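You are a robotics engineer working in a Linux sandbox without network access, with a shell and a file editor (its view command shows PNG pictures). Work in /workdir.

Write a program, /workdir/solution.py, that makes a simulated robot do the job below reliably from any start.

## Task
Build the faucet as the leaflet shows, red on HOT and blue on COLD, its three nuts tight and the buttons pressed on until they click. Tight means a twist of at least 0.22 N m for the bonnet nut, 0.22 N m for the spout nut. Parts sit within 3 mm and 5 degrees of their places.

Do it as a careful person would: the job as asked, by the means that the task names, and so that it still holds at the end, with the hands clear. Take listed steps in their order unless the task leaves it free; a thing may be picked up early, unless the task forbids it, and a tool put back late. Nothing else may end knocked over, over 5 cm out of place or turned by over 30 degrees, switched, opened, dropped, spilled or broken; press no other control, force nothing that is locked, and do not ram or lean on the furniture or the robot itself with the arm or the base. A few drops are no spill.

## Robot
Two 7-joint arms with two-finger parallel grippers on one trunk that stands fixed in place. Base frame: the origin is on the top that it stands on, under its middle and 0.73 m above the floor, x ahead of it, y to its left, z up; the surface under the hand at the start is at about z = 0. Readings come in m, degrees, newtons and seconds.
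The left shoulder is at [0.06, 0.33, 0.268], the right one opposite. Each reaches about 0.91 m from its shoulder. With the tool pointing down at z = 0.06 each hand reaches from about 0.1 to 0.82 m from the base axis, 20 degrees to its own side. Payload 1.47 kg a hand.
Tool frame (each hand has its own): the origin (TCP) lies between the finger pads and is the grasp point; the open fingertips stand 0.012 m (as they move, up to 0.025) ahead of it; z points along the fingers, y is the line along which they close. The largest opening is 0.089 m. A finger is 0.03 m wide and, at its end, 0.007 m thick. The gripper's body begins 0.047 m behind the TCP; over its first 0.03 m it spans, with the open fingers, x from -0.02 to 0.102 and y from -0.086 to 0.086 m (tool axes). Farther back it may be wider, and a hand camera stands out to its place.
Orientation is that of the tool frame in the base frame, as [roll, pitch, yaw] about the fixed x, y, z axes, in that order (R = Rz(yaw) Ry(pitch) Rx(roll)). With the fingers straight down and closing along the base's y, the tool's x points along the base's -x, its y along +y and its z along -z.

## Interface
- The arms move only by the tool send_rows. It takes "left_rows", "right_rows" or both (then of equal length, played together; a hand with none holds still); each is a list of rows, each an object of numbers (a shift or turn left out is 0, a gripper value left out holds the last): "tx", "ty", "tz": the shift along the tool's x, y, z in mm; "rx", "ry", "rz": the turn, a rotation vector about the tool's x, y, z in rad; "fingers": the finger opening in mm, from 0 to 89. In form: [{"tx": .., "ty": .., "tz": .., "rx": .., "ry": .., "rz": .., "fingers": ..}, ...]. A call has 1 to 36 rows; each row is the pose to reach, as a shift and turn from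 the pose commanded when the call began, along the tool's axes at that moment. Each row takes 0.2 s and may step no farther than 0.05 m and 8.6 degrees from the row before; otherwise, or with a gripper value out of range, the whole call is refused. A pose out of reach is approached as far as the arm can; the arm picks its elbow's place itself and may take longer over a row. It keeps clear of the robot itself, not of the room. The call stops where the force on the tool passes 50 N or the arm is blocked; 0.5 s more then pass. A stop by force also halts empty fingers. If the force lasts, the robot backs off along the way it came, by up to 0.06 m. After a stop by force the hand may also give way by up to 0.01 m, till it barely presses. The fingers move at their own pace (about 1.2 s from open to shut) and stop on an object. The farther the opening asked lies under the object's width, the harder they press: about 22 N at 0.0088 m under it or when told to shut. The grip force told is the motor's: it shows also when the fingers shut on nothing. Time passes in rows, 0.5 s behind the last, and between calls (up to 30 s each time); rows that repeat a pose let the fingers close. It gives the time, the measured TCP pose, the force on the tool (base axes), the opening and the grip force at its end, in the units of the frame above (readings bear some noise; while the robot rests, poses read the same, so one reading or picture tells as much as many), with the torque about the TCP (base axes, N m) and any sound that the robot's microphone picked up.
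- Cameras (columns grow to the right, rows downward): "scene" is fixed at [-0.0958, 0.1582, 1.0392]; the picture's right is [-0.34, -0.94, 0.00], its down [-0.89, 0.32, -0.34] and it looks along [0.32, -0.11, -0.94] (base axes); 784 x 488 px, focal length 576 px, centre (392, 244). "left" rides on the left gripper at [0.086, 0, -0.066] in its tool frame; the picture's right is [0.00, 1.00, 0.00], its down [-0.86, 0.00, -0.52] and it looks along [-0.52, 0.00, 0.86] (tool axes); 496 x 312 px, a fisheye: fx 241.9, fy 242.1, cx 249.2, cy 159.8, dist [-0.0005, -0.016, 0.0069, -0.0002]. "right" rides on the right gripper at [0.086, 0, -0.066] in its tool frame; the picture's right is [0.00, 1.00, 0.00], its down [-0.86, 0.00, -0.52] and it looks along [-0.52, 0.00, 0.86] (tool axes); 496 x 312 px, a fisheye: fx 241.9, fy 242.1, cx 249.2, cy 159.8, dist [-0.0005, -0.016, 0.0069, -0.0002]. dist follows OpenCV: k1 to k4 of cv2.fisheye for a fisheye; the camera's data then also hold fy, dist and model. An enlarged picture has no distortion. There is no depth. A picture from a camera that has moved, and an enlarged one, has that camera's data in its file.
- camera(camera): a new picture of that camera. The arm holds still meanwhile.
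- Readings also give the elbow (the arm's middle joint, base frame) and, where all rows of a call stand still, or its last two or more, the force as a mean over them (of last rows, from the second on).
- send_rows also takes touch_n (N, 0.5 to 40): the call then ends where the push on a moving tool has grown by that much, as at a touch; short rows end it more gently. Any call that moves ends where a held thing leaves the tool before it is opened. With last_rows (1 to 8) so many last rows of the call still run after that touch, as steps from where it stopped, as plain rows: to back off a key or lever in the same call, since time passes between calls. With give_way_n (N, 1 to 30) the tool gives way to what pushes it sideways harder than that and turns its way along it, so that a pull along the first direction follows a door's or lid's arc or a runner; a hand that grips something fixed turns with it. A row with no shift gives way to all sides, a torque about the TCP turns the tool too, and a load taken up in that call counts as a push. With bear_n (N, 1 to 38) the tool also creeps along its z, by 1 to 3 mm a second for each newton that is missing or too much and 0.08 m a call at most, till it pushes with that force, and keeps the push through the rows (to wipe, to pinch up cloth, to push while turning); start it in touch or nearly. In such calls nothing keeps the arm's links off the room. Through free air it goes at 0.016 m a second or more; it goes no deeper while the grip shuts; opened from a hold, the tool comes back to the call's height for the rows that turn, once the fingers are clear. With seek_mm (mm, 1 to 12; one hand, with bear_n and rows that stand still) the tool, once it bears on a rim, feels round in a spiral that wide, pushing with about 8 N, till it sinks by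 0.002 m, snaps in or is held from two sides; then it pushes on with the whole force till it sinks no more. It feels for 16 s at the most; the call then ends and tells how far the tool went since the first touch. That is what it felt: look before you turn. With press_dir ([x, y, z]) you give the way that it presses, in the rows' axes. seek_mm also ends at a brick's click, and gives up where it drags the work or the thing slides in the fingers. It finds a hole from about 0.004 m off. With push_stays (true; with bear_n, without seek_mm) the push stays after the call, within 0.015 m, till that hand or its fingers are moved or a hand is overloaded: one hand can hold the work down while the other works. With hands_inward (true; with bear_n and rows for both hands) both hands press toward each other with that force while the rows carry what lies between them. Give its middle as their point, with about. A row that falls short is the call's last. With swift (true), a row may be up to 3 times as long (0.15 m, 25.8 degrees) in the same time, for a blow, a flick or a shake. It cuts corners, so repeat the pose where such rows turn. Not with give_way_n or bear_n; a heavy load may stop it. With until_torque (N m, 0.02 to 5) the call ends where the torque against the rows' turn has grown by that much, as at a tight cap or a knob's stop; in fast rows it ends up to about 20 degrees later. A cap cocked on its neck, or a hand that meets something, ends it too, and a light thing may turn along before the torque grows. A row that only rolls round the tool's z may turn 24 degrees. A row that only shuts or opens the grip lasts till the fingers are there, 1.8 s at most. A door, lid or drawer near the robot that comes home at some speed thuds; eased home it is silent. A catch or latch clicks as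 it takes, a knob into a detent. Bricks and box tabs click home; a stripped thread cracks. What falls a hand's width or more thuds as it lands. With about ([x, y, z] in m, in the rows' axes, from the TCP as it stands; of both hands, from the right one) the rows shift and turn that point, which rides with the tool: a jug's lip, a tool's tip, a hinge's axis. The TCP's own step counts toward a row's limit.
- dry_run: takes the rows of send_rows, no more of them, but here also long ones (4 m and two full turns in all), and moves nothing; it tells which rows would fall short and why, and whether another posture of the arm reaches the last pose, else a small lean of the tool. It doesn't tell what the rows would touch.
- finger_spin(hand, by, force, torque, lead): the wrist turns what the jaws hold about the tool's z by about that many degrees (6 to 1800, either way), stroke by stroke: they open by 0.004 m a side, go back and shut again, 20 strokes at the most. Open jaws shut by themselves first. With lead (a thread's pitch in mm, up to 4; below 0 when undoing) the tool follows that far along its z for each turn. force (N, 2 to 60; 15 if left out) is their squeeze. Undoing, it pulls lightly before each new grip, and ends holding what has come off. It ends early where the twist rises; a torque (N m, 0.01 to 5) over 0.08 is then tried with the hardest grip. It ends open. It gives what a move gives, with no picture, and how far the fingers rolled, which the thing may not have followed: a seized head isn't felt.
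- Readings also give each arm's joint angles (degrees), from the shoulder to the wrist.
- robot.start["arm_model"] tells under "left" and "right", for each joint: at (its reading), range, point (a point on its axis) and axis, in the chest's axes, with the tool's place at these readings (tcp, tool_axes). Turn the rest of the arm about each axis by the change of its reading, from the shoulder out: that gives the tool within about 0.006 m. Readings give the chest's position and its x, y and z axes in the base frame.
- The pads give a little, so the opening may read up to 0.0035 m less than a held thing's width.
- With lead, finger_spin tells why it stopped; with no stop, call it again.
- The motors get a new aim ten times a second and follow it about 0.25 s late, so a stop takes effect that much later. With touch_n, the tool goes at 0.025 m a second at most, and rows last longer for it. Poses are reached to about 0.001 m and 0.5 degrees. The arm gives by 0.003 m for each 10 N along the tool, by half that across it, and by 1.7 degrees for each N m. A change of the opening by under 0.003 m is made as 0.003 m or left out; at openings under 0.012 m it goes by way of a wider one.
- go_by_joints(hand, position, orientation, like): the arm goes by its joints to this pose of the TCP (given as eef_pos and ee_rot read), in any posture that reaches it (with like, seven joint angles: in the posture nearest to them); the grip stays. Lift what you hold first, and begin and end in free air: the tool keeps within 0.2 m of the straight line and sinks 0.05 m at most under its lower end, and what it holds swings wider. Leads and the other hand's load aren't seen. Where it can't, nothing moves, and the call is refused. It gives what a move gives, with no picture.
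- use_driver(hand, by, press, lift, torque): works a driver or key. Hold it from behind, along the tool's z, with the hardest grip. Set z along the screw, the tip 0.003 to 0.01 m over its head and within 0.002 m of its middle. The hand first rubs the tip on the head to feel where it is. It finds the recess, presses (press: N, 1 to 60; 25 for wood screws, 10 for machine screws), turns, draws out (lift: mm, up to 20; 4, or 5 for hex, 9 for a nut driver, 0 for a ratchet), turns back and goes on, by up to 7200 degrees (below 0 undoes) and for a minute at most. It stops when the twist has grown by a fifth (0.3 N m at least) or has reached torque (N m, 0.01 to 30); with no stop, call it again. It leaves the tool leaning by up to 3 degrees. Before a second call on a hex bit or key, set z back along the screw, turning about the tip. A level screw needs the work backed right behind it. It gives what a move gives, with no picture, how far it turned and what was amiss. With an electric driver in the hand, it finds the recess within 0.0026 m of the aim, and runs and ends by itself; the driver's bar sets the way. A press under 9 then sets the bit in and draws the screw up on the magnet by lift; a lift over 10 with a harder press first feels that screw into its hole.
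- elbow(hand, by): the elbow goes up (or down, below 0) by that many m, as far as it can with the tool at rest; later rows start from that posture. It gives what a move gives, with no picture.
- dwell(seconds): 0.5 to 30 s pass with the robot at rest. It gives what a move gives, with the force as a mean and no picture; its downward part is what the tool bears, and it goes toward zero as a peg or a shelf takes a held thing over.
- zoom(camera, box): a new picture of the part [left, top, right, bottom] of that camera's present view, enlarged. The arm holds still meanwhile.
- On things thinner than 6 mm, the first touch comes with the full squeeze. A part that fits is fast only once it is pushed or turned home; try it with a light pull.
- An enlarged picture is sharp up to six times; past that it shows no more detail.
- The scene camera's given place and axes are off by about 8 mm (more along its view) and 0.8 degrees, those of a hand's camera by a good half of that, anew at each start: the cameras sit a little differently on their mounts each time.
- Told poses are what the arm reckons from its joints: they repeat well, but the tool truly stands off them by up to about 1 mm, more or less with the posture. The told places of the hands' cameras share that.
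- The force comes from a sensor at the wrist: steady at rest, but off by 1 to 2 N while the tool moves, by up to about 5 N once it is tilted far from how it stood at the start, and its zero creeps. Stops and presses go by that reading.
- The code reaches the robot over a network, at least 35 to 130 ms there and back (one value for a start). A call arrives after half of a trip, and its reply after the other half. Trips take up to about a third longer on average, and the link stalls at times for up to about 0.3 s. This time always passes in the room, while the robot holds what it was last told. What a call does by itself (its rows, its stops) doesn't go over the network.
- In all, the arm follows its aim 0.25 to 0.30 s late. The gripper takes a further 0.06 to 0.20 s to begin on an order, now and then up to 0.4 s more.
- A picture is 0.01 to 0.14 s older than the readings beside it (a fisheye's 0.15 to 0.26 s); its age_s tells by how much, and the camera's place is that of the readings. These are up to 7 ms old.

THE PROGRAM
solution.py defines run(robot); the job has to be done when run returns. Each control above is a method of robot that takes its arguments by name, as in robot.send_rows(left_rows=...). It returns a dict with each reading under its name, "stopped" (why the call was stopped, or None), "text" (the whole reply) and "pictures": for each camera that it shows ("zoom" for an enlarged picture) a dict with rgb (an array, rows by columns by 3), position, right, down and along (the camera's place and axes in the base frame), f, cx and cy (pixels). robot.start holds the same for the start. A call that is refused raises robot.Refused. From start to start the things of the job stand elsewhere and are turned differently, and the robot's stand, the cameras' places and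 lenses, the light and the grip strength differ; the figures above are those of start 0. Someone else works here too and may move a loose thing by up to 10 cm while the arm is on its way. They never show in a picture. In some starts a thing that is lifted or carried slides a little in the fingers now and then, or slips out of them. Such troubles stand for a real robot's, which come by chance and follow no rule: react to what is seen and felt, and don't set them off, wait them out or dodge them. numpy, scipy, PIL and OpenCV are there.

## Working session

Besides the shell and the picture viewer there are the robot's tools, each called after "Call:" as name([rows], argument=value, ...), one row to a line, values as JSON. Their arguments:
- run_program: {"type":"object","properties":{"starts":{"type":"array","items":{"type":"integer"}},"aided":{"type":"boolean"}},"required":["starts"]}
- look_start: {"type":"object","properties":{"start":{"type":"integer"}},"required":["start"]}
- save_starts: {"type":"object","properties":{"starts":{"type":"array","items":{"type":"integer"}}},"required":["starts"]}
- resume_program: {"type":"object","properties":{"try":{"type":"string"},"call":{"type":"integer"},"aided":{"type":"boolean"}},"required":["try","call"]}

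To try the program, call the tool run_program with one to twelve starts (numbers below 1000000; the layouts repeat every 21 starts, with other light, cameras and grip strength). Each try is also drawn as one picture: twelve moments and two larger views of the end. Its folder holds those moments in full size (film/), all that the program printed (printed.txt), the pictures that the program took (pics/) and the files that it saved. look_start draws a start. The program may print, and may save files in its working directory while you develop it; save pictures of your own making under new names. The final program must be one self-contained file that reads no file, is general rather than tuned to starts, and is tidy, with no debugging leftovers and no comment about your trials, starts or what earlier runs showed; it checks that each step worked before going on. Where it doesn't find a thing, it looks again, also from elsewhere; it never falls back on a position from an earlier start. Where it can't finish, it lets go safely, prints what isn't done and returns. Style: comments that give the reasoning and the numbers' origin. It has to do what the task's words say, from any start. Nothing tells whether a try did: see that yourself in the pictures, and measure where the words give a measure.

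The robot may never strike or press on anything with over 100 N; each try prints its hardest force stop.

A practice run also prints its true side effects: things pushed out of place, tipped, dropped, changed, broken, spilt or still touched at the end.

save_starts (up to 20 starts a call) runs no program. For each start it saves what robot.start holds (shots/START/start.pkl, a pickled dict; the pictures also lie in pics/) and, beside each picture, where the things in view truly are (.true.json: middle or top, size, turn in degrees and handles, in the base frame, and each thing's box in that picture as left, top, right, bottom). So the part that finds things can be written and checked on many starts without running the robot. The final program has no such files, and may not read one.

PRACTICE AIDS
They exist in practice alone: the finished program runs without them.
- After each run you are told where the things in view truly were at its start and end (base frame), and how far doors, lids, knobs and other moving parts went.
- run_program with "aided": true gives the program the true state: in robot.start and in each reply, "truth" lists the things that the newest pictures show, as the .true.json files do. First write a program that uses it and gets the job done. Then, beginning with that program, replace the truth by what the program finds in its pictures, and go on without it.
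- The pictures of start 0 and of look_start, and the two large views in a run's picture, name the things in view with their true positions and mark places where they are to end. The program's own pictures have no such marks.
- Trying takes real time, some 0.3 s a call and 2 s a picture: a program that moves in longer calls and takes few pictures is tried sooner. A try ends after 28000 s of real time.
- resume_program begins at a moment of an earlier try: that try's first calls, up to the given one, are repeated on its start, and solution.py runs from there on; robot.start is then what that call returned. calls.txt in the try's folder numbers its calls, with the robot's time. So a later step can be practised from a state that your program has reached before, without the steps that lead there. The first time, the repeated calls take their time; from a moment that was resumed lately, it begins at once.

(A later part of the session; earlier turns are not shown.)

```bash
cd /workdir && cat src/45_bench.py src/50_move.py src/55_look.py
```

```text
# ---------------------------------------------------------------- what stands where

TABLE = prism((0, 0), 0, 2000)
WORK_AREA = (30, 650), (-560, 560)  # the table within reach, in x and y
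DECK_TOP = 63.0


def first_floor(kind_name):
    """The height of a part's foot as the kit is laid out: three in a holder, the spout on a rest."""
    return {"cartridge": 5.0, "diverter": 5.0, "spout": 14.5}.get(kind_name, 0.0)


class Bench:
    """The stand, the leaflet and the parts, as last seen."""

    def __init__(self):
        self.parts = parts_in_order()
        self.middle = None  # under the centre post
        self.frame = LEVEL  # of the stand: x to its back, y to its left
        self.hot_side = 1
        self.leaflet, self.holders = [], []
        self.strays = []  # places where something lies that is not known yet

    def named(self, kind_name):
        return [part for part in self.parts if part.kind_name == kind_name]

    def on_stand(self, x, y, z=0.0):
        return self.middle + self.frame @ [x, y, z]

    def side(self, post):
        """1 for the left post, 0 for the centre one and -1 for the right one."""
        return {"hot": self.hot_side, "centre": 0, "cold": -self.hot_side}[post]

    def post(self, side):
        return self.on_stand(0, side * POST_SPACING, POST_TOP[side])

    def stand(self):
        """Its deck, the body's bar and posts, and the brackets that screw it down."""
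        yaw = bearing(self.frame[:, 0])
        return [prism(self.middle, DECK_TOP, 0, yaw, 88, 288), prism(self.middle, 69, 0, yaw, 30, 236),
                *[prism(self.post(side), top, 15) for side, top in POST_TOP.items()],
                *[prism(self.on_stand(0, y), 22, 0, yaw, 126, 18) for y in (-134, 134)]]

    def things(self, without=None):
        """Everything on the table."""
        if self.middle is None:  # not seen yet: nothing in the work area is taller than the built faucet
            return [prism((0, 0), 170, 2000), prism((760, 0), LEAFLET_TOP, 0, 0, 400, 2000)]
        prisms = self.stand() + self.leaflet + self.holders
        for part in self.parts:
            if part.foot is not None and part is not without:
                prisms += part.prisms()
        return prisms

    def obstacles(self):
        """What a way across the table passes over; a stray may be as large as a shroud."""
        return [TABLE] + self.things() + [prism(place, place[2] + 50, 30) for place in self.strays]

    def around(self, part):
        """What a loose part rests on, and everything else."""
        things = self.things(without=part)
        under = (plan_distances(part.middle, things) < 0) & (np.transpose(things)[2] < part.top)
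        return [TABLE] + list(compress(things, under)), list(compress(things, ~under))

    def find_body(self, views):
        """Each post that seems to show suggests a place for all three; the views then vote."""
        spots, guesses = grid((180, 500), (-320, 320), 36), []
        for side, offsets in ((0, [0]), (1, [-POST_SPACING, POST_SPACING])):
            for fit, _ in distinct(scan(views, POST[side], [(LEVEL, POST_TOP[side] * UP)], spots, 19), 8, 6):
                guesses += [Fit(0, at_height(fit.foot + offset * frame[:, 1], POST_TOP[0]), frame)
                            for offset in offsets for frame in map(yawed, range(-18, 19, 6))]
        # The cameras are not calibrated yet and disagree by up to 12 mm.
        best = max(guesses, key=lambda fit: support(views, BODY, fit, 12), default=None)
        if best is None or support(views, BODY, best, 12) < 0.5:
            return False
        self.middle, self.frame = at_height(best.foot, 0), best.frame
        return True

    def find_leaflet(self, views):
        half, guesses = LEAFLET_WIDTH / 2, []
        stances = [(yawed(yaw), 0 * UP) for yaw in range(-14, 15, 2)]
        for y in (-half, half):
            spots = grid((self.middle[0] + 90, 660), (y - 200, y + 200), 80)
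            corner = leaflet_model((0, -0.6 * y), [0], 70)
            for rough, view in distinct(scan(views, corner, stances, spots, 42, 1.5), 10, 5):
                guesses += [fit._replace(foot=fit.foot - y * fit.frame[:, 1])
                            for fit, _ in scan([view], corner, stances, np.array([rough.foot]), 25, 1.5)]
        whole = leaflet_model((-half, half), (-half, half), 170)
        best = max(guesses, key=lambda fit: support(views, whole, fit, 12), default=None)
        log("found", "leaflet", best.foot, [support(views, whole, best, 12)])
        if best is None or support(views, whole, best, 12) < 0.6:
            best = Fit(0, self.on_stand(100, 0), self.frame)  # unseen, it may stand right behind the stand
        self.leaflet = [prism(best.foot + best.frame @ (z * LEAFLET_RISE + [110, 0, 0]), z + 30, 5,
                              bearing(best.frame[:, 0]), 220, LEAFLET_WIDTH) for z in np.arange(0, LEAFLET_TOP, 30)]

    def read_labels(self, views):
        """The stand's front carries a coloured square 11 mm wide before each of its two words."""
        def share(colour, y):
            patch = self.on_stand(-35.5, y, DECK_TOP) + grid((-4, 4), (-4, 4), 2)
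            return max(view.share(colour, patch) for view in views)

        self.hot_side = 1 if share("red", 120.5) + share("blue", -82) >= share("blue", 120.5) + share("red", -82) else -1

    def sightings(self, part, views, spots, stances):
        """Where the views may show the part, the likeliest place first."""
        model, period = part.kind.model, part.kind.period
        if period:  # look for its round middle first, and only there for its turn
            matches = []
            for frame, offset in stances:
                turned = [(yawed(yaw) @ frame, offset) for yaw in np.arange(0, period, 3 if period > 90 else 6)]
                for fit, view in distinct(scan(views, model.hub(), [(frame, offset)], spots, 19), 8, 16):
                    matches += scan([view], model, turned, np.array([fit.foot - offset]), 3)
        else:
            matches = scan(views, model, stances, spots, 19)
        others = self.leaflet + COLUMNS + [p for other in self.parts if other is not part and other.foot is not None
                                           for p in other.prisms() if not other.done]
        found = []
        for fit, view in matches:
            # A match on, in or behind a known thing is a trick of that thing's edges.
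            middle = fit.foot + part.height / 2 * fit.frame[:, 2]
            sight = middle + np.linspace(0.02, 0.5, 40)[:, None] * (view.eye - middle)
            if (fit.score > 0.35 and plan_distances(middle, others).min() > 0
                    and clearance(sight, others + self.stand()) > -2):
                paint = view.share(part.colour, model.surface(fit.foot, fit.frame, view.eye))
                found.append((fit._replace(score=fit.score * min(1.0, paint / 0.3)), view))
        sightings = []
        for fit, view in distinct(found, max(14, 1.6 * part.radius), 6):
            exact = fit_outline([view], model, fit.foot, fit.frame, 1.5, turns=[UP] * bool(period))
            # What matches in one view only is mostly something else, at another height.
            agreed = support(views, model, exact, 12)
            sightings.append(Fit((fit.score + min(agreed, fit.score)) / 2, at_height(exact.foot, fit.foot[2]), exact.frame))
        return sorted(sightings, key=lambda fit: -fit.score)

    def likely_spots(self, kind_name):
        """The diverter is too plain to be told from glints at a distance, but it stands midway
        between the cartridges in their holder."""
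        hot, cold = (part.foot for part in self.named("cartridge"))
        if kind_name == "diverter" and hot is not None and cold is not None and abs(flat(hot - cold) - 100) < 12:
            self.holders = [prism((hot + cold) / 2, 22, 0, bearing(hot - cold), 152, 52)]
            return np.array([at_height((hot + cold) / 2, 0)])
        return grid(*WORK_AREA, 36)

    def find_parts(self, views):
        """The most distinctive parts come first, so that the plain ones are not mistaken for them."""
        for kind_name in ("ring", "bonnet nut", "button", "seal", "cartridge", "diverter", "spout", "plate",
                          "shroud", "handle", "spout nut"):
            parts, floor = self.named(kind_name), first_floor(kind_name)
            for colour in {part.colour for part in parts}:
                alike = [part for part in parts if part.colour == colour]
                found = self.sightings(alike[0], views, self.likely_spots(kind_name), [(LEVEL, floor * UP)])
                log("found", kind_name, colour, [round(fit.score, 2) for fit in found])
                for part, fit in zip(alike, found):
                    if fit.score > 0.4:
                        part.foot, part.frame = fit.foot, fit.frame
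        (spout,) = self.named("spout")
        if spout.foot is not None:  # its rest: a board, a peg in the hub and a block under the nozzle
            self.holders += [prism(spout.foot + spout.frame @ [x, 0, 0], top, 0, spout.yaw, length, width)
                             for x, top, length, width in ((85, 15, 226, 56), (0, 30, 28, 28), (175, 60, 30, 30))]

    # ---- parts that have fallen or been moved

    def leads(self, part, view, before):
        """Spots on the table or the deck where a view shows something new that no known part
        accounts for, each with a score for how much that looks like the part."""
        news = view.news(before)
        for other in self.parts:
            if other.foot is not None:
                outline = cv2.convexHull(np.int32(view.project(other.foot + other.hull @ other.frame.T)))
                cv2.drawContours(news, [outline], 0, 0, cv2.FILLED)
                cv2.drawContours(news, [outline], 0, 0, 9)
        table = grid(*WORK_AREA, 6)
        spots = np.vstack([table[plan_distances(table, self.leaflet + COLUMNS).min(1) > -5],
                           self.on_stand(0, 0, DECK_TOP + 7) + grid((-42, 42), (-144, 144), 6) @ self.frame.T])
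        pixels = view.project(spots + 10 * UP)  # a part's middle is about that far over what it lies on
        window = int(2 * min(part.extent, 30) * view.f / view.eye[2])
        cover = sample(cv2.blur(np.float32(news), (window, window)), pixels) * view.inside(pixels)
        leads = []
        while cover.max() > 0.1:
            spot = spots[cover.argmax()]
            if cover.max() > 0.25:
                self.strays.append(spot)
            for fit in self.matches(part, view, spot, max(15, 0.8 * part.extent), 0.8)[:1]:
                share = sample(news, view.project(part.kind.model.surface(fit.foot, fit.frame, view.eye))).mean()
                leads.append((fit.score * min(1.0, share / 0.4), at_height(fit.foot + fit.frame @ part.centre, spot[2])))
            cover[np.linalg.norm(spots - spot, axis=1) < max(30, part.extent)] = 0
        return leads

    def rival(self, part, fit):
        """The known part of the same colour that stands where this one seems to, if any."""
        middle = fit.foot + part.height / 2 * fit.frame[:, 2]
        return next((other for other in self.parts if other is not part and other.foot is not None
                     and other.colour == part.colour and clearance(middle[None], other.prisms()) < -2), None)

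    def rate(self, part, views, fit):
        """Discounts a fit that lacks the part's colour. Chrome mostly mirrors what is around it."""
        paint = np.mean([view.share(part.colour, part.kind.model.surface(fit.foot, fit.frame, view.eye)) for view in views])
        return fit._replace(score=fit.score * min(1.0, paint / (0.12 if part.colour == "chrome" else 0.3)))

    def matches(self, part, view, spot, reach, cell):
        """The part's best matches around a spot, whichever way it lies; the best first."""
        fits = try_stances(view, part.kind.model, part.stances(), spot, reach, cell)
        fits = sorted((fit for fit in fits if not self.rival(part, fit)), key=by_score)[:-41:-1]
        return sorted((self.rate(part, [view], fit) for fit in fits), key=by_score)[::-1]

    def identify(self, part, views, spot):
        """The part's pose from two close views. Some parts look nearly the same upside down, so
        both ways up are fitted; the usual one wins a tie."""
        def refine(fit, reach):
            turns = LEVEL if part.kind.period else frame_around(fit.frame[:, 2]).T[:2]
            fit = self.rate(part, views, fit_outline(views, part.kind.model, fit.foot, fit.frame, reach, ANYWHERE, turns))
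            possible = (fit.foot + part.hull @ fit.frame.T)[:, 2].min() > -6 and not self.rival(part, fit)
            return fit._replace(score=(fit.score + 0.01 * fit.frame[2, 2]) * possible)

        def flipped(fit):
            return Fit(0, fit.foot + part.height * fit.frame[:, 2], fit.frame @ DOWNWARD)

        starts = []
        for fit in self.matches(part, views[0], spot, 10, 0.6):
            if len(starts) < 5 and all(angle_between(fit.frame[:, 2], other.frame[:, 2]) > 25 for other in starts):
                starts.append(fit)
        best = max((refine(fit, 8) for fit in starts), key=by_score, default=Fit(0.0, spot, LEVEL))
        log("ways", [(round(f.score, 2), round(angle_between(f.frame[:, 2], UP))) for f in (best, refine(best, 1), refine(flipped(best), 1))])
        return max(best, refine(best, 1), refine(flipped(best), 1), key=by_score)

    def record(self, part, fit):
        """Takes a fit for the part's pose. Near flat on the table, it lies quite flat."""
        part.foot, part.frame = fit.foot, fit.frame
        if flat(part.axis) < 0.1 and (part.foot + part.hull @ part.frame.T)[:, 2].min() < 2:
            middle, upright = part.middle, part.axis[2] > 0
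            part.frame, offset = part.stance(yawed(part.yaw) @ (LEVEL if upright else DOWNWARD))
            part.foot = at_height(middle, 0) + offset
        self.strays = [place for place in self.strays if plan_distances(place, part.prisms()).min() > 25]
        for other in self.parts:
            if other is not part and other.foot is not None and not other.done \
                    and clearance(other.middle[None], part.prisms()) < -6 and other.foot[2] >= part.foot[2] - 20:
                other.lose(other.middle)  # two things cannot stand in one place


# ---------------------------------------------------------------- getting about

class Mover:
    """Moves one arm at a time over the bench, with the other one out of its way."""

    def __init__(self, robot):
        self.robot = robot
        self.arms = Arm(robot, "left"), Arm(robot, "right")
        self.bench = Bench()

    def travel(self, arm, goal, margin=20.0, floor=0.0, **options):
        for attempt in range(3):
            if attempt == 2:
                self.unwind(arm, goal)
            route = arm.route(goal, self.bench.obstacles(), margin, max(floor, 180 * (attempt == 1)))
            if arm.can_follow(route):
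                return arm.move(route, **options)
        raise Trouble("the arm finds no way there")

    def unwind(self, arm, goal):
        """The elbow's place depends on the way the arm came, and may drive a joint to its end. High
        over everything, this gives the arm its plainest posture for the goal."""
        def perch(pose):
            out = pose.tcp - arm.shoulder
            reach = np.clip(flat(out), 280, 450) * heading(bearing(out))
            return Pose(at_height(arm.shoulder + reach, 380), pose.yaw)

        log("unwind", arm.name, arm.joints)
        arm.send(arm.route(perch(arm.pose), self.bench.obstacles()))
        if arm.tcp[2] < 300:
            raise Trouble("the arm cannot rise")
        pose = perch(goal)
        like = np.array([bearing(pose.tcp - arm.shoulder), 0, 0, 0, 0, 0, -arm.wrist_turn(pose)]) * -arm.side
        arm.command("go_by_joints", position=(pose.tcp / 1000).tolist(), like=(like + [0, -25, 0, 100, 0, 95, 0]).tolist(),
                    orientation=Rotation.from_matrix(pose.axes).as_euler("xyz", degrees=True).tolist())
        log("unwound", arm.joints)

    def park(self, arm):
        """Swings an arm outward, which turns the narrow side of its shoulder to the work."""
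        if not arm.parked:
            out = 60.0 * arm.side
            self.travel(arm, Pose(at_height(arm.shoulder + 410 * heading(out), 380), out - 90 * arm.side), 40, 380)
            arm.parked = True

    def make_room(self, arm):
        for other in self.arms:
            if other is not arm:
                self.park(other)

    def go(self, arm, goal, **options):
        self.make_room(arm)
        self.travel(arm, goal, **options)


# ---------------------------------------------------------------- looking

# Where a hand's camera takes overviews from (y on its own side), 390 mm up: each covers about
# 330 x 660 mm of the table, in two enlarged halves.
STATIONS = [(200, 105), (335, 230), (470, 330), (470, 110)]
HALVES = [(75, 0, 265, 190), (233, 0, 423, 190)]


class Lookout(Mover):
    """Finds things with the hands' cameras."""

    def __init__(self, robot):
        super().__init__(robot)
        self.first_views = {}  # by arm and station

    def overview(self, arm, station):
        pose = Pose(np.zeros(3), 0, 17)  # the lean brings the camera's view down past the fingers
        self.go(arm, pose.moved([station[0], station[1] * arm.side, 390] - pose.axes @ CAMERA_PLACE), fingers=89)
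        views = [arm.picture(box) for box in HALVES]
        keep_all("survey", arm.name, views)
        return views

    def survey(self):
        self.first_views = {(arm, station): self.overview(arm, station) for arm in self.arms for station in STATIONS}
        sights = [(arm, view) for (arm, _), views in self.first_views.items() for view in views]
        if not self.bench.find_body([view for _, view in sights]):
            sights += [(arm, view) for arm in self.arms[::-1] for x in (270, 400) for view in self.overview(arm, (x, 30))]
        views = [view for _, view in sights]
        if self.bench.middle is None and not self.bench.find_body(views):
            raise Trouble("the faucet's body is not to be seen")
        self.bench.find_leaflet(views)
        for arm in self.arms[::-1]:
            self.calibrate(arm)
            table = grid((120, 450), (-430, 430), 12)
            arm.gains = WOOD / np.median(np.vstack([view.colours(table) for owner, view in sights if owner is arm]), 0)
        for arm, view in sights:
            view.correct(arm.mount, arm.gains)
        self.bench.read_labels(views)
        self.bench.find_parts(views)

    def working_yaw(self, arm):
        """At the stand the camera faces along it, away from the arm: clear of spout and leaflet."""
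        return bearing(self.bench.frame[:, 0]) - 90 * arm.side

    def calibrate(self, arm):
        """Finds the camera's mounting error and the posts, from views of the posts all round."""
        sides, sights = list(POST_TOP), []
        arm.posts = {side: self.bench.post(side) for side in sides}
        first = np.concatenate([arm.mount] + [arm.posts[side][:2] for side in sides])

        def errors(x):
            # Each in units of a sight's error, 0.2 mm: the mount is told to 5 mm and 0.008 rad.
            out = [x[:3] / 25, x[3:6] / 0.04, (x[6:] - first[6:]) / 200]
            for side, told, seen in sights:
                axes, eye = mounted(told, x[:6])
                miss = axes @ (at_height(x[6 + 2 * sides.index(side):], POST_TOP[side]) - eye) - seen
                out.append(miss - 0.6 * unit(seen) * (miss @ unit(seen)))  # depth is the weaker measure
            return np.concatenate(out)

        for over, swing, z, targets in ((0, 80, 275, sides), (0, 0, 225, [0]), (0, -70, 175, [0]), (0, 80, 175, [0]),
                                        (0, 0, 175, [0]), (arm.side, 0, 175, [arm.side]), (-arm.side, 0, 175, [-arm.side])):
            self.go(arm, Pose(at_height(arm.posts[over], z), self.working_yaw(arm) + swing * arm.side))
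            doubt = 22 if len(sights) < 5 else 12
            for side in targets:
                view = arm.zoom(arm.posts[side], 15 + doubt)
                # The post's size in the picture is open too, so the fit starts at several distances.
                fit = max((fit_outline([view], POST[side], arm.posts[side] + far * unit(arm.posts[side] - view.eye),
                                       reach=doubt, slack=ANYWHERE) for far in (0, -8, 8)), key=by_score)
                keep("post", side, view, arm.posts[side])
                log("post", side, fit.score, fit.foot - arm.posts[side])
                if fit.score > 0.55:
                    sights.append((side, view.told, view.axes @ (fit.foot - view.eye)))
            result = least_squares(errors, first, x_scale=[1, 1, 1, 0.005, 0.005, 0.005] + [1] * 6, loss="soft_l1", f_scale=0.4)
            arm.mount = result.x[:6]
            arm.posts = {side: at_height(result.x[6 + 2 * k:], POST_TOP[side]) for k, side in enumerate(sides)}
        across = arm.posts[1] - arm.posts[-1]
        log("mount", arm.name, arm.mount * [1, 1, 1, 1000, 1000, 1000], arm.posts, len(sights), np.std(result.fun[12:]))
        if len(sights) < 6 or abs(flat(across) - 2 * POST_SPACING) > 3:
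            raise Trouble("the pictures of the posts do not agree")
        self.bench.middle, self.bench.frame = at_height(arm.posts[0], 0), yawed(bearing(across) - 90)

    def viewpoints(self, target, distance):
        """An arm, and two poses side by side from which it sees the target: from above if it can."""
        things, options = self.bench.things() + COLUMNS, []
        for yaw, slant, far in product(range(0, 360, 30), (0, 25, 45, 58), (distance, distance + 70)):
            pose = Pose(target, yaw, 20 - slant)
            toward = turn(np.radians(slant) * heading(yaw + 90)) @ UP
            eyes = [target + far * unit(toward + side * heading(yaw + 90)) for side in (-0.25, 0.25)]  # 28 degrees apart
            poses = [pose._replace(tcp=eye - pose.axes @ CAMERA_PLACE) for eye in eyes]
            if min(clearance(p.hand(89), things + [TABLE]) for p in poses) > 12:
                lines = np.vstack([np.linspace(target, eye, 30)[2:] for eye in eyes])
                hidden = sum(clearance(point[None], things) < 6 for point in lines[::2])
                options += [(0.3 * slant + 0.1 * far + 10 * hidden + 0.2 * max(0, strain + 40) + 5 * arm.parked
                             + 0.03 * abs(arm.wrist_turn(poses[0])), arm, poses)
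                            for arm in self.arms for strain in [max(map(arm.strain, poses))] if strain < -10]
        for _, arm, poses in sorted(options, key=lambda option: option[0])[:6]:
            if arm.can_follow(arm.route(poses[0], self.bench.obstacles()) + poses[1:]):
                return arm, poses
        return None, None

    def inspect(self, part, spot):
        """Looks closely whether the part lies near a spot, whichever way up."""
        reach = max(35, part.extent)
        arm, poses = self.viewpoints(spot + 10 * UP, 150 + 1.3 * part.extent)
        if not arm:
            return False
        self.go(arm, poses[0], fingers=89)
        wide = arm.zoom(spot + 10 * UP, 0.6 * part.extent + reach)
        keep("wide", part.name, wide, spot, truth_of(part))
        matches = [(fit, None) for fit in self.bench.matches(part, wide, spot, reach, 0.7) if fit.score > 0.25]
        for rough, _ in distinct(matches, 1.5 * part.extent, 2):
            middle, views = rough.foot + rough.frame @ part.centre, []
            for pose in poses:
                arm.line(pose, 40)
                views.append(arm.zoom(middle, part.extent + 12))
            poses.reverse()
            fit = self.bench.identify(part, views, at_height(middle, spot[2]))
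            keep_all("pair", part.name, views, at_height(middle, spot[2]), truth_of(part))
            log("inspect", part.name, spot, rough.score, "->", fit.score, fit.foot + fit.frame @ part.centre, "tilt", angle_between(fit.frame[:, 2], UP), truth_of(part))
            if fit.score > 0.4:
                self.bench.record(part, fit)
                return True
        log("not at", spot, [fit.score for fit, _ in matches[:1]])
        return False

    def spots_to_inspect(self, part):
        """Where a missing part may be, the likeliest first; takes overviews as it goes."""
        near = self.bench.middle if part.last_place is None else part.last_place
        if near[2] < 50:
            yield at_height(near, 0)
        doubtful, views = [], []
        for arm, station in sorted(self.first_views, key=lambda s: flat(near - [s[1][0], s[1][1] * s[0].side, 0])):
            views += self.overview(arm, station)
            leads = [lead for view, before in zip(views[-2:], self.first_views[arm, station])
                     for lead in self.bench.leads(part, view, before)]
            log("leads", part.name, arm.name, station, leads)
            doubtful += leads
            yield from (spot for score, spot in sorted(leads, key=lambda lead: -lead[0]) if score > 0.3)
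        # It may have stood there all along, or lie on the fitted plate, which the leads leave out.
        floor = first_floor(part.kind_name)
        doubtful += [(fit.score - 0.2, at_height(fit.foot + fit.frame @ part.centre, floor))
                     for fit in self.bench.sightings(part, views, grid(*WORK_AREA, 36), [(LEVEL, floor * UP)])]
        doubtful += [(0.2, self.bench.on_stand(0, y, DECK_TOP + 14)) for y in (-110, -50, 50, 110)]
        yield from (spot for _, spot in sorted(doubtful, key=lambda lead: -lead[0])[:14])

    def find(self, part):
        self.bench.strays, tried = [], []
        for spot in self.spots_to_inspect(part):
            if all(np.linalg.norm(spot - other) > 15 for other in tried):
                tried.append(spot)
                if self.inspect(part, spot):
                    return
        raise Trouble("it is nowhere to be seen")

    def look_closely(self, arm, part):
        """Measures a loose part afresh; tells how far it stands from where it was thought to."""
        model, period = part.kind.model, part.kind.period
        turns = [UP] * bool(period or flat(part.axis) > 0.1)
        view = arm.zoom(part.foot + part.height / 2 * part.axis, min(part.extent, 30) + 12 + period / 12)
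        stances = [(yawed(angle) @ part.frame, 0 * UP) for angle in (np.arange(-12, 13, 3) if turns else [0])]
        rough = max(try_stances(view, model, stances, part.foot, 12, 0.5), key=by_score)
        fit = self.bench.rate(part, [view], fit_outline([view], model, rough.foot, rough.frame, 2, turns=turns))
        keep("look", part.kind_name, view, part.foot, part.frame)
        log("look", part.name, fit.score, fit.foot, "off", fit.foot - part.foot, "yaw", bearing(fit.frame[:, 0]), part.yaw)
        if fit.score < 0.36:
            part.lose(at_height(part.middle, part.foot[2]))
            raise Trouble("it is not where it was seen")
        shift, part.foot, part.frame = flat(fit.foot - part.foot), at_height(fit.foot, part.foot[2]), fit.frame
        return shift

    def look_in_hand(self, arm):
        """Measures whether the held part has slid down in the fingers. The camera looks straight
        down the spout's hub, which hangs far out: there it measures where that is sideways."""
        hold, (foot, frame) = arm.hold, arm.held_pose()
        part, spout = hold.part, hold.part.kind_name == "spout"
        view = arm.zoom(foot + (part.height / 2 - 4) * frame[:, 2], max(part.radius, part.height / 2) + 14)
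        fit = fit_outline([view], part.kind.model.hub() if spout else part.kind.model, foot, frame, 4 if spout else 9,
                          np.diag([2, 2, 1] if spout else [0.4, 0.4, 6]), hidden=arm.hides)
        shift = (fit.foot - foot) * ([1, 1, 0] if spout else UP)
        keep("hand", part.kind_name, view, arm.tcp, arm.axes, arm.gap, arm.hold[1:], truth_of(part))
        log("in hand", part.name, fit.score, "shift", (fit.foot - foot) @ arm.axes, "gap", arm.gap, true_hold(arm))
        if fit.score > 0.45 and (spout or shift[2] < -2):
            arm.hold = hold._replace(foot=hold.foot + shift @ arm.axes)
```

```bash
cd /workdir && cat src/60_handle.py
```

```text
# ---------------------------------------------------------------- picking up and passing on

FINGER_PLAY = 12.0  # how much wider than a part the jaws open for it
MEETING_PLACE = np.array([330.0, 0.0, 280.0])  # over the stand, where both arms are at ease even when level


class Handler(Lookout):
    """Gets a part into a hand, the right way up."""

    def grasp_pose(self, hold, floors):
        """The tool on a loose part, drawn back to keep the tips off what it rests on; and by how much."""
        pose = hold.tool(hold.part.foot, hold.part.frame)
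        tips = [[x, side * (hold.width / 2 + 8), fingertip(hold.width)] for x in (-15, 15) for side in (-1, 1)]
        back = max(0, rise_needed(pose.tcp + tips @ pose.axes.T, floors, 1.6)) / -pose.axes[2, 2]
        return pose.back(back), back

    def hover(self, pose):
        """Over an approach, high enough for the camera to see the part's surroundings."""
        return pose.at_height(max(pose.tcp[2] + 35, 105))

    def grasps(self, part):
        """The ways to take a part that leave room for the hand, as (arm, hold, pose), easiest first."""
        floors, things = self.bench.around(part)
        top, options = at_height(part.middle, part.top), []
        for hold in table_holds(part):
            pose, back = self.grasp_pose(hold, floors)
            near = hold.approach(pose)
            hover = self.hover(near)
            strains = {arm: max(arm.strain(pose), arm.strain(hover)) for arm in self.arms}
            if back > hold.spare or min(strains.values()) > 0:
                continue
            points = np.vstack([p.hand(hold.width + FINGER_PLAY) for p in (pose, near)])
            room = min(clearance(points, things), clearance(points, COLUMNS) - 4)
            if room < 1.5 or clearance(points, floors) < 0:
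                continue
            eye = hover.tcp + hover.axes @ CAMERA_PLACE
            sight = clearance(np.linspace(top, eye, 12)[1:], things + COLUMNS)
            # In degrees of lean, roughly: room for the fingers and for the camera's view count most.
            cost = (angle_between(pose.axes[:, 2], -UP) * 0.5 + abs(wrap(hold.pitch, 90)) * (0.5 + 8 / part.height)
                    + 2 * max(0, 10 - room) + np.clip(part.radius - sight, 0, 20) + 0.5 * (hold.width - part.kind.widths[hold.end])
                    + 100 * (not hold.ready) + 60 * (hold.end == TOP and not hold.ready)
                    + sum(40 for yaw in part.failed_yaws if abs(wrap(pose.yaw - yaw, 180)) < 25))
            options += [(cost + 0.2 * max(0, strain + 30) + 0.02 * abs(arm.wrist_turn(pose)) + 3 * arm.parked
                         + 0.015 * flat(pose.tcp - arm.shoulder), arm, hold, pose)
                        for arm, strain in strains.items() if strain <= 0]
        chosen = []
        for _, arm, hold, pose in sorted(options, key=lambda option: option[0]):
            if not any(arm is rival and abs(wrap(pose.yaw - other.yaw)) < 40 and abs(pose.lean - other.lean) < 12
                       for rival, _, other in chosen):
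                chosen.append((arm, hold, pose))
        return chosen

    def graspable(self, part):
        """The plate is too long to be lifted clear of the deck by a leaning hand, or from under its edge."""
        if part.kind_name == "plate" and part.top < 20:
            return (clearance(part.foot + part.hull @ part.frame.T, self.bench.stand()) > 3
                    and any(hold.pitch < 10 for _, hold, _ in self.grasps(part)))
        return bool(self.grasps(part))

    def reachable(self, ways):
        """The first of several ways, each (arm, poses, anything), that its arm can follow."""
        for attempt in range(2):
            for arm, poses, way in ways[:8]:
                self.make_room(arm)
                if arm.can_follow(arm.route(poses[0], self.bench.obstacles()) + poses[1:]):
                    return arm, poses, way
            if ways and not attempt:
                self.make_room(ways[0][0])
                self.unwind(ways[0][0], ways[0][1][0])
        raise Trouble("no hand can get there")

    def unblock(self, part):
        """Makes room around a part: sets a loose neighbour aside, or else slides the part itself."""
        for other in self.bench.parts:
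            if other is not part and other.foot is not None and not other.done \
                    and flat(other.middle - part.middle) < part.extent + other.extent + 50:
                foot, other.foot = other.foot, None
                helps = self.graspable(part)
                other.foot = foot
                if helps and other.axis[2] > 0.99 and not first_floor(other.kind_name) and self.graspable(other):
                    log("set aside", other.name)
                    return self.set_down(self.pick(other))
        self.slide(part)

    def slide(self, part):
        """Slides a part to where there is room, with one corner of the shut fingers: hooked into the
        plate's or the ring's hole, or pressing on the top of anything else."""
        start, top = part.foot, at_height(part.middle, part.top)
        others = self.bench.around(part)[1] + COLUMNS
        outline = (start + part.hull @ part.frame.T) * [1, 1, 0] + UP
        moves = []
        for distance, direction in product((25, 45, 70), range(0, 360, 15)):
            rooms = [clearance(outline + d * heading(direction), others) for d in range(0, distance + 1, 5)]
            if min(rooms) > min(rooms[0], 2) - 0.5:
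                moves.append((0.4 * distance - min(rooms[-1], 35), distance * heading(direction)))
        ways = []
        for cost, move in sorted(moves, key=lambda move: move[0])[:8]:
            part.foot = start + move
            cost += 100 * (not self.graspable(part))
            part.foot = start
            for yaw, lean in product(range(0, 360, 20), (22, 34, -22, -34)):
                pose = Pose(top, yaw, lean)
                pose = pose.moved(-pose.axes @ [-15 * np.sign(lean), 0, fingertip(0)])
                poses = [self.hover(pose), pose, pose.moved(1.3 * move)]
                room = min(clearance(p.hand(0) - 5 * UP, others) for p in poses[1:])
                # The corner's steep side leads, as its flat side would ride up out of a hole.
                askew = abs(wrap(yaw + 180 * (lean > 0) - bearing(move)))
                ways += [(cost + 3 * max(0, 10 - room) + 0.2 * max(0, strain + 30) + 0.3 * askew + abs(lean) / 3, arm, poses, move)
                         for arm in self.arms for strain in [max(map(arm.strain, poses))] if room > 0 > strain]
        arm, poses, move = self.reachable([way[1:] for way in sorted(ways, key=lambda way: way[0])])
        log("slide", part.name, arm.name, poses[1], move)
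        self.go(arm, poses[0], fingers=40)
        self.look_closely(arm, part)
        pose = poses[1].moved(part.foot - start)
        arm.line(pose.moved(8 * UP), fingers=0)
        arm.fingers(0)
        if arm.feel(pose.moved(-5 * UP), 4, 1.0):
            arm.send([arm.pose] * 4 + arm.between(arm.pose, arm.pose.moved(move), 4), bear_n=4, press_dir=(-UP @ arm.axes).tolist())
            play = 0.0
        else:
            play = 10.0  # from the hole's middle to its wall
            arm.feel(arm.pose.moved(move + play * unit(move)), 12)
        log("slid", play, arm.tcp - pose.tcp, arm.force)
        part.foot = part.foot + at_height(arm.tcp - pose.tcp, 0) - play * unit(move)
        arm.line(arm.pose.moved(-play / 3 * unit(move)))
        arm.line(self.hover(arm.pose), fingers=40)

    def grip(self, arm, hold, foot, frame):
        """Shuts the jaws on a part that has this pose."""
        arm.fingers(0)
        log("gripped", hold.part.name, arm.gap, arm.reply[arm.name + "_finger_force"], arm.force)
        if not hold.width - 5.5 < arm.gap < hold.width + 4:  # the pads give by up to 3.5 mm, and rubber by more
            arm.fingers(hold.width + FINGER_PLAY)
            raise Trouble("the fingers did not close on it")
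        # The jaws centre the part between them, and square it to their faces.
        arm.hold = hold._replace(foot=np.where([1, 0, 1], (foot - arm.tcp) @ arm.axes, hold.foot))

    def pick(self, part):
        for _ in range(3):
            if not self.graspable(part):
                self.unblock(part)
            arm, (hover, _), hold = self.reachable([(arm, [self.hover(hold.approach(pose)), pose], hold)
                                                    for arm, hold, pose in self.grasps(part)])
            log("plan", part.name, arm.name, hover, "end", hold.end, "pitch", hold.pitch)
            self.go(arm, hover, fingers=hold.width + FINGER_PLAY)
            if self.look_closely(arm, part) < 5:
                break
        pose, _ = self.grasp_pose(hold, self.bench.around(part)[0])
        part.failed_yaws.append(pose.yaw)
        arm.line(hold.approach(pose))
        try:
            if arm.feel(pose, 8) and arm.tcp[2] > pose.tcp[2] + 2:
                log("met", arm.tcp - pose.tcp, arm.force)
                raise Trouble("the fingers met something on the way down")
            self.grip(arm, hold, part.foot, part.frame)
        except Trouble:
            arm.line(hold.approach(pose))
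            raise
        part.failed_yaws = []
        part.lose(part.foot)
        dev_lifted(self, arm)
        arm.send(arm.between(arm.pose, pose.moved(30 * UP), 6))
        if arm.tcp[2] < pose.tcp[2] + 20:  # folded up close to its shoulder, the arm can rise only outward
            log("outward", arm.tcp - pose.tcp, arm.joints)
            arm.line(hold.approach(pose).back(30), 6)
        return arm

    def set_down(self, arm):
        """Puts the held part on the freest spot of the table nearby."""
        part, hold = arm.hold.part, arm.hold
        things, ways = self.bench.obstacles()[1:] + COLUMNS, []
        spots = grid((150, 500), (-400, 400), 25)
        rooms = plan_distances(spots, things).min(1)
        for index in np.argsort(0.05 * flat(spots - arm.tcp) - np.minimum(rooms, 70))[:25]:
            for yaw in range(0, 360, 30):
                frame, offset = part.stance(yawed(yaw) @ (LEVEL if hold.ready else part.frame))
                pose = hold.tool(spots[index] + offset, frame)
                room = clearance(arm.body(pose), things)
                if room > 10 and arm.strain(pose) < -10:
                    ways.append((0.05 * flat(pose.tcp - arm.tcp) - min(room, 50) + 0.05 * abs(arm.wrist_turn(pose)), pose))
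        _, (above, pose), _ = self.reachable([(arm, [pose.moved(15 * UP), pose], None)
                                              for _, pose in sorted(ways, key=lambda way: way[0])])
        self.go(arm, above)
        arm.feel(pose.moved(-3 * UP), 3, 1.5)
        log("set down", part.name, arm.held_pose()[0], arm.force)
        self.let_go(arm)
        part.foot = at_height(part.foot, part.stance(part.frame)[1][2])
        arm.line(hold.approach(arm.pose))

    def let_go(self, arm):
        part, width = arm.hold.part, arm.hold.width
        part.foot, part.frame = arm.held_pose()
        arm.hold = None
        arm.fingers(width + 8)

    def meetings(self, giver, taker):
        """Ways to pass a part on, as the giver's pose, and the taker's hold and pose; easiest first.
        The hands point at each other, or form a V that is open at the top."""
        hold, things, options = giver.hold, self.bench.things(), []
        for take in next_holds(hold):
            between = unit(hold.frame[2] - take.frame[2])  # in the part's axes, from the giver to the taker
            for spin in range(0, 360, 15):
                toward = [0.0, -giver.side, 0.0]
                frame = frame_around(np.array(toward)) @ yawed(spin) @ frame_around(between).T
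                foot = MEETING_PLACE - frame @ (hold.frame.T @ (fingertip(hold.width) * UP - hold.foot))
                give, pose = hold.tool(foot, frame), take.tool(foot, frame)
                room = hand_distances((pose.back(5).hand(take.width + 8) - give.tcp) @ give.axes, hold.width).min()
                strain = max(giver.strain(give), taker.strain(pose), taker.strain(pose.back(120)))
                if room > -2 and strain < 0 and clearance(np.vstack([giver.body(give), pose.hand(89)]), things) > 15:
                    # Best with the fingers pointing down, and the cameras on top.
                    options.append((sum(60 * p.axes[2, 2] - 30 * p.axes[2, 0] + 0.1 * abs(arm.wrist_turn(p))
                                        for arm, p in ((giver, give), (taker, pose))) + 5 * max(0, 3 - room), give, take, pose))
        return [option[1:] for option in sorted(options, key=lambda option: option[0])]

    def hand_over(self, giver):
        """Passes a part that was picked up on its side or upside down to the other hand."""
        taker = self.arms[giver is self.arms[0]]
        part = giver.hold.part
        self.park(taker)
        ways = [(giver, [give], (take, pose)) for give, take, pose in self.meetings(giver, taker)[:8]
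                if taker.can_follow(taker.route(pose.back(130), self.bench.obstacles()) + [pose])]
        _, (give,), (take, pose) = self.reachable(ways)
        log("meet", part.name, give, pose, take.end, len(ways))
        self.go(giver, give)
        self.travel(taker, pose.back(130), fingers=89)
        try:
            self.take_over(giver, taker, take)
        finally:
            empty = giver if taker.hold else taker
            empty.line(empty.pose.back(40), 8)
            empty.line(empty.pose.back(80))
            self.park(empty)
        part.frame = LEVEL if take.end == TOP else DOWNWARD
        return taker

    def take_over(self, giver, taker, take):
        """The two arms disagree by up to 4 mm, so the taker goes by what it sees itself."""
        part, (foot, frame) = take.part, giver.held_pose()
        middle, views = foot + frame @ part.centre, []
        for aside in (-40, 40):
            pose = take.tool(foot, frame).back(30 + part.extent / 2 + part.height / 2)
            taker.line(pose.moved(aside * pose.axes[:, 1]))
            views.append(taker.zoom(middle, min(part.extent, 100) + 16))
        turns = LEVEL if part.kind.period else frame_around(frame[:, 2]).T[:2]
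        fit = fit_outline(views, part.kind.model, foot, frame, 9, np.diag([5.0, 5.0, 5.0]), turns, giver.hides)
        keep_all("meet", part.name, views, foot, frame, giver.tcp, giver.axes, giver.gap)
        log("met", part.name, fit.score, "off", (fit.foot + fit.frame @ part.centre - middle) @ pose.axes, angle_between(fit.frame[:, 2], frame[:, 2]), true_hold(giver))
        if fit.score < 0.3:
            raise Trouble("the other hand does not see it between the fingers")
        pose = take.tool(fit.foot, fit.frame)
        taker.line(take.approach(pose), fingers=take.width + 8)
        taker.feel(pose.back(5), 5, 3.0)
        if taker.feel(pose, 4, 0.7):  # on a short part, the two pairs of fingertips meet
            taker.line(taker.pose.back(0.8))
        short = (pose.tcp - taker.tcp) @ pose.axes[:, 2]
        log("felt", short, take.spare, taker.force, giver.force)
        if short > take.spare:
            raise Trouble("the other hand does not get its fingers around it")
        self.grip(taker, take, fit.foot, fit.frame)
        width, giver.hold = giver.hold.width, None
        giver.fingers(width + FINGER_PLAY)
        log("passed", taker.force, giver.force)
```

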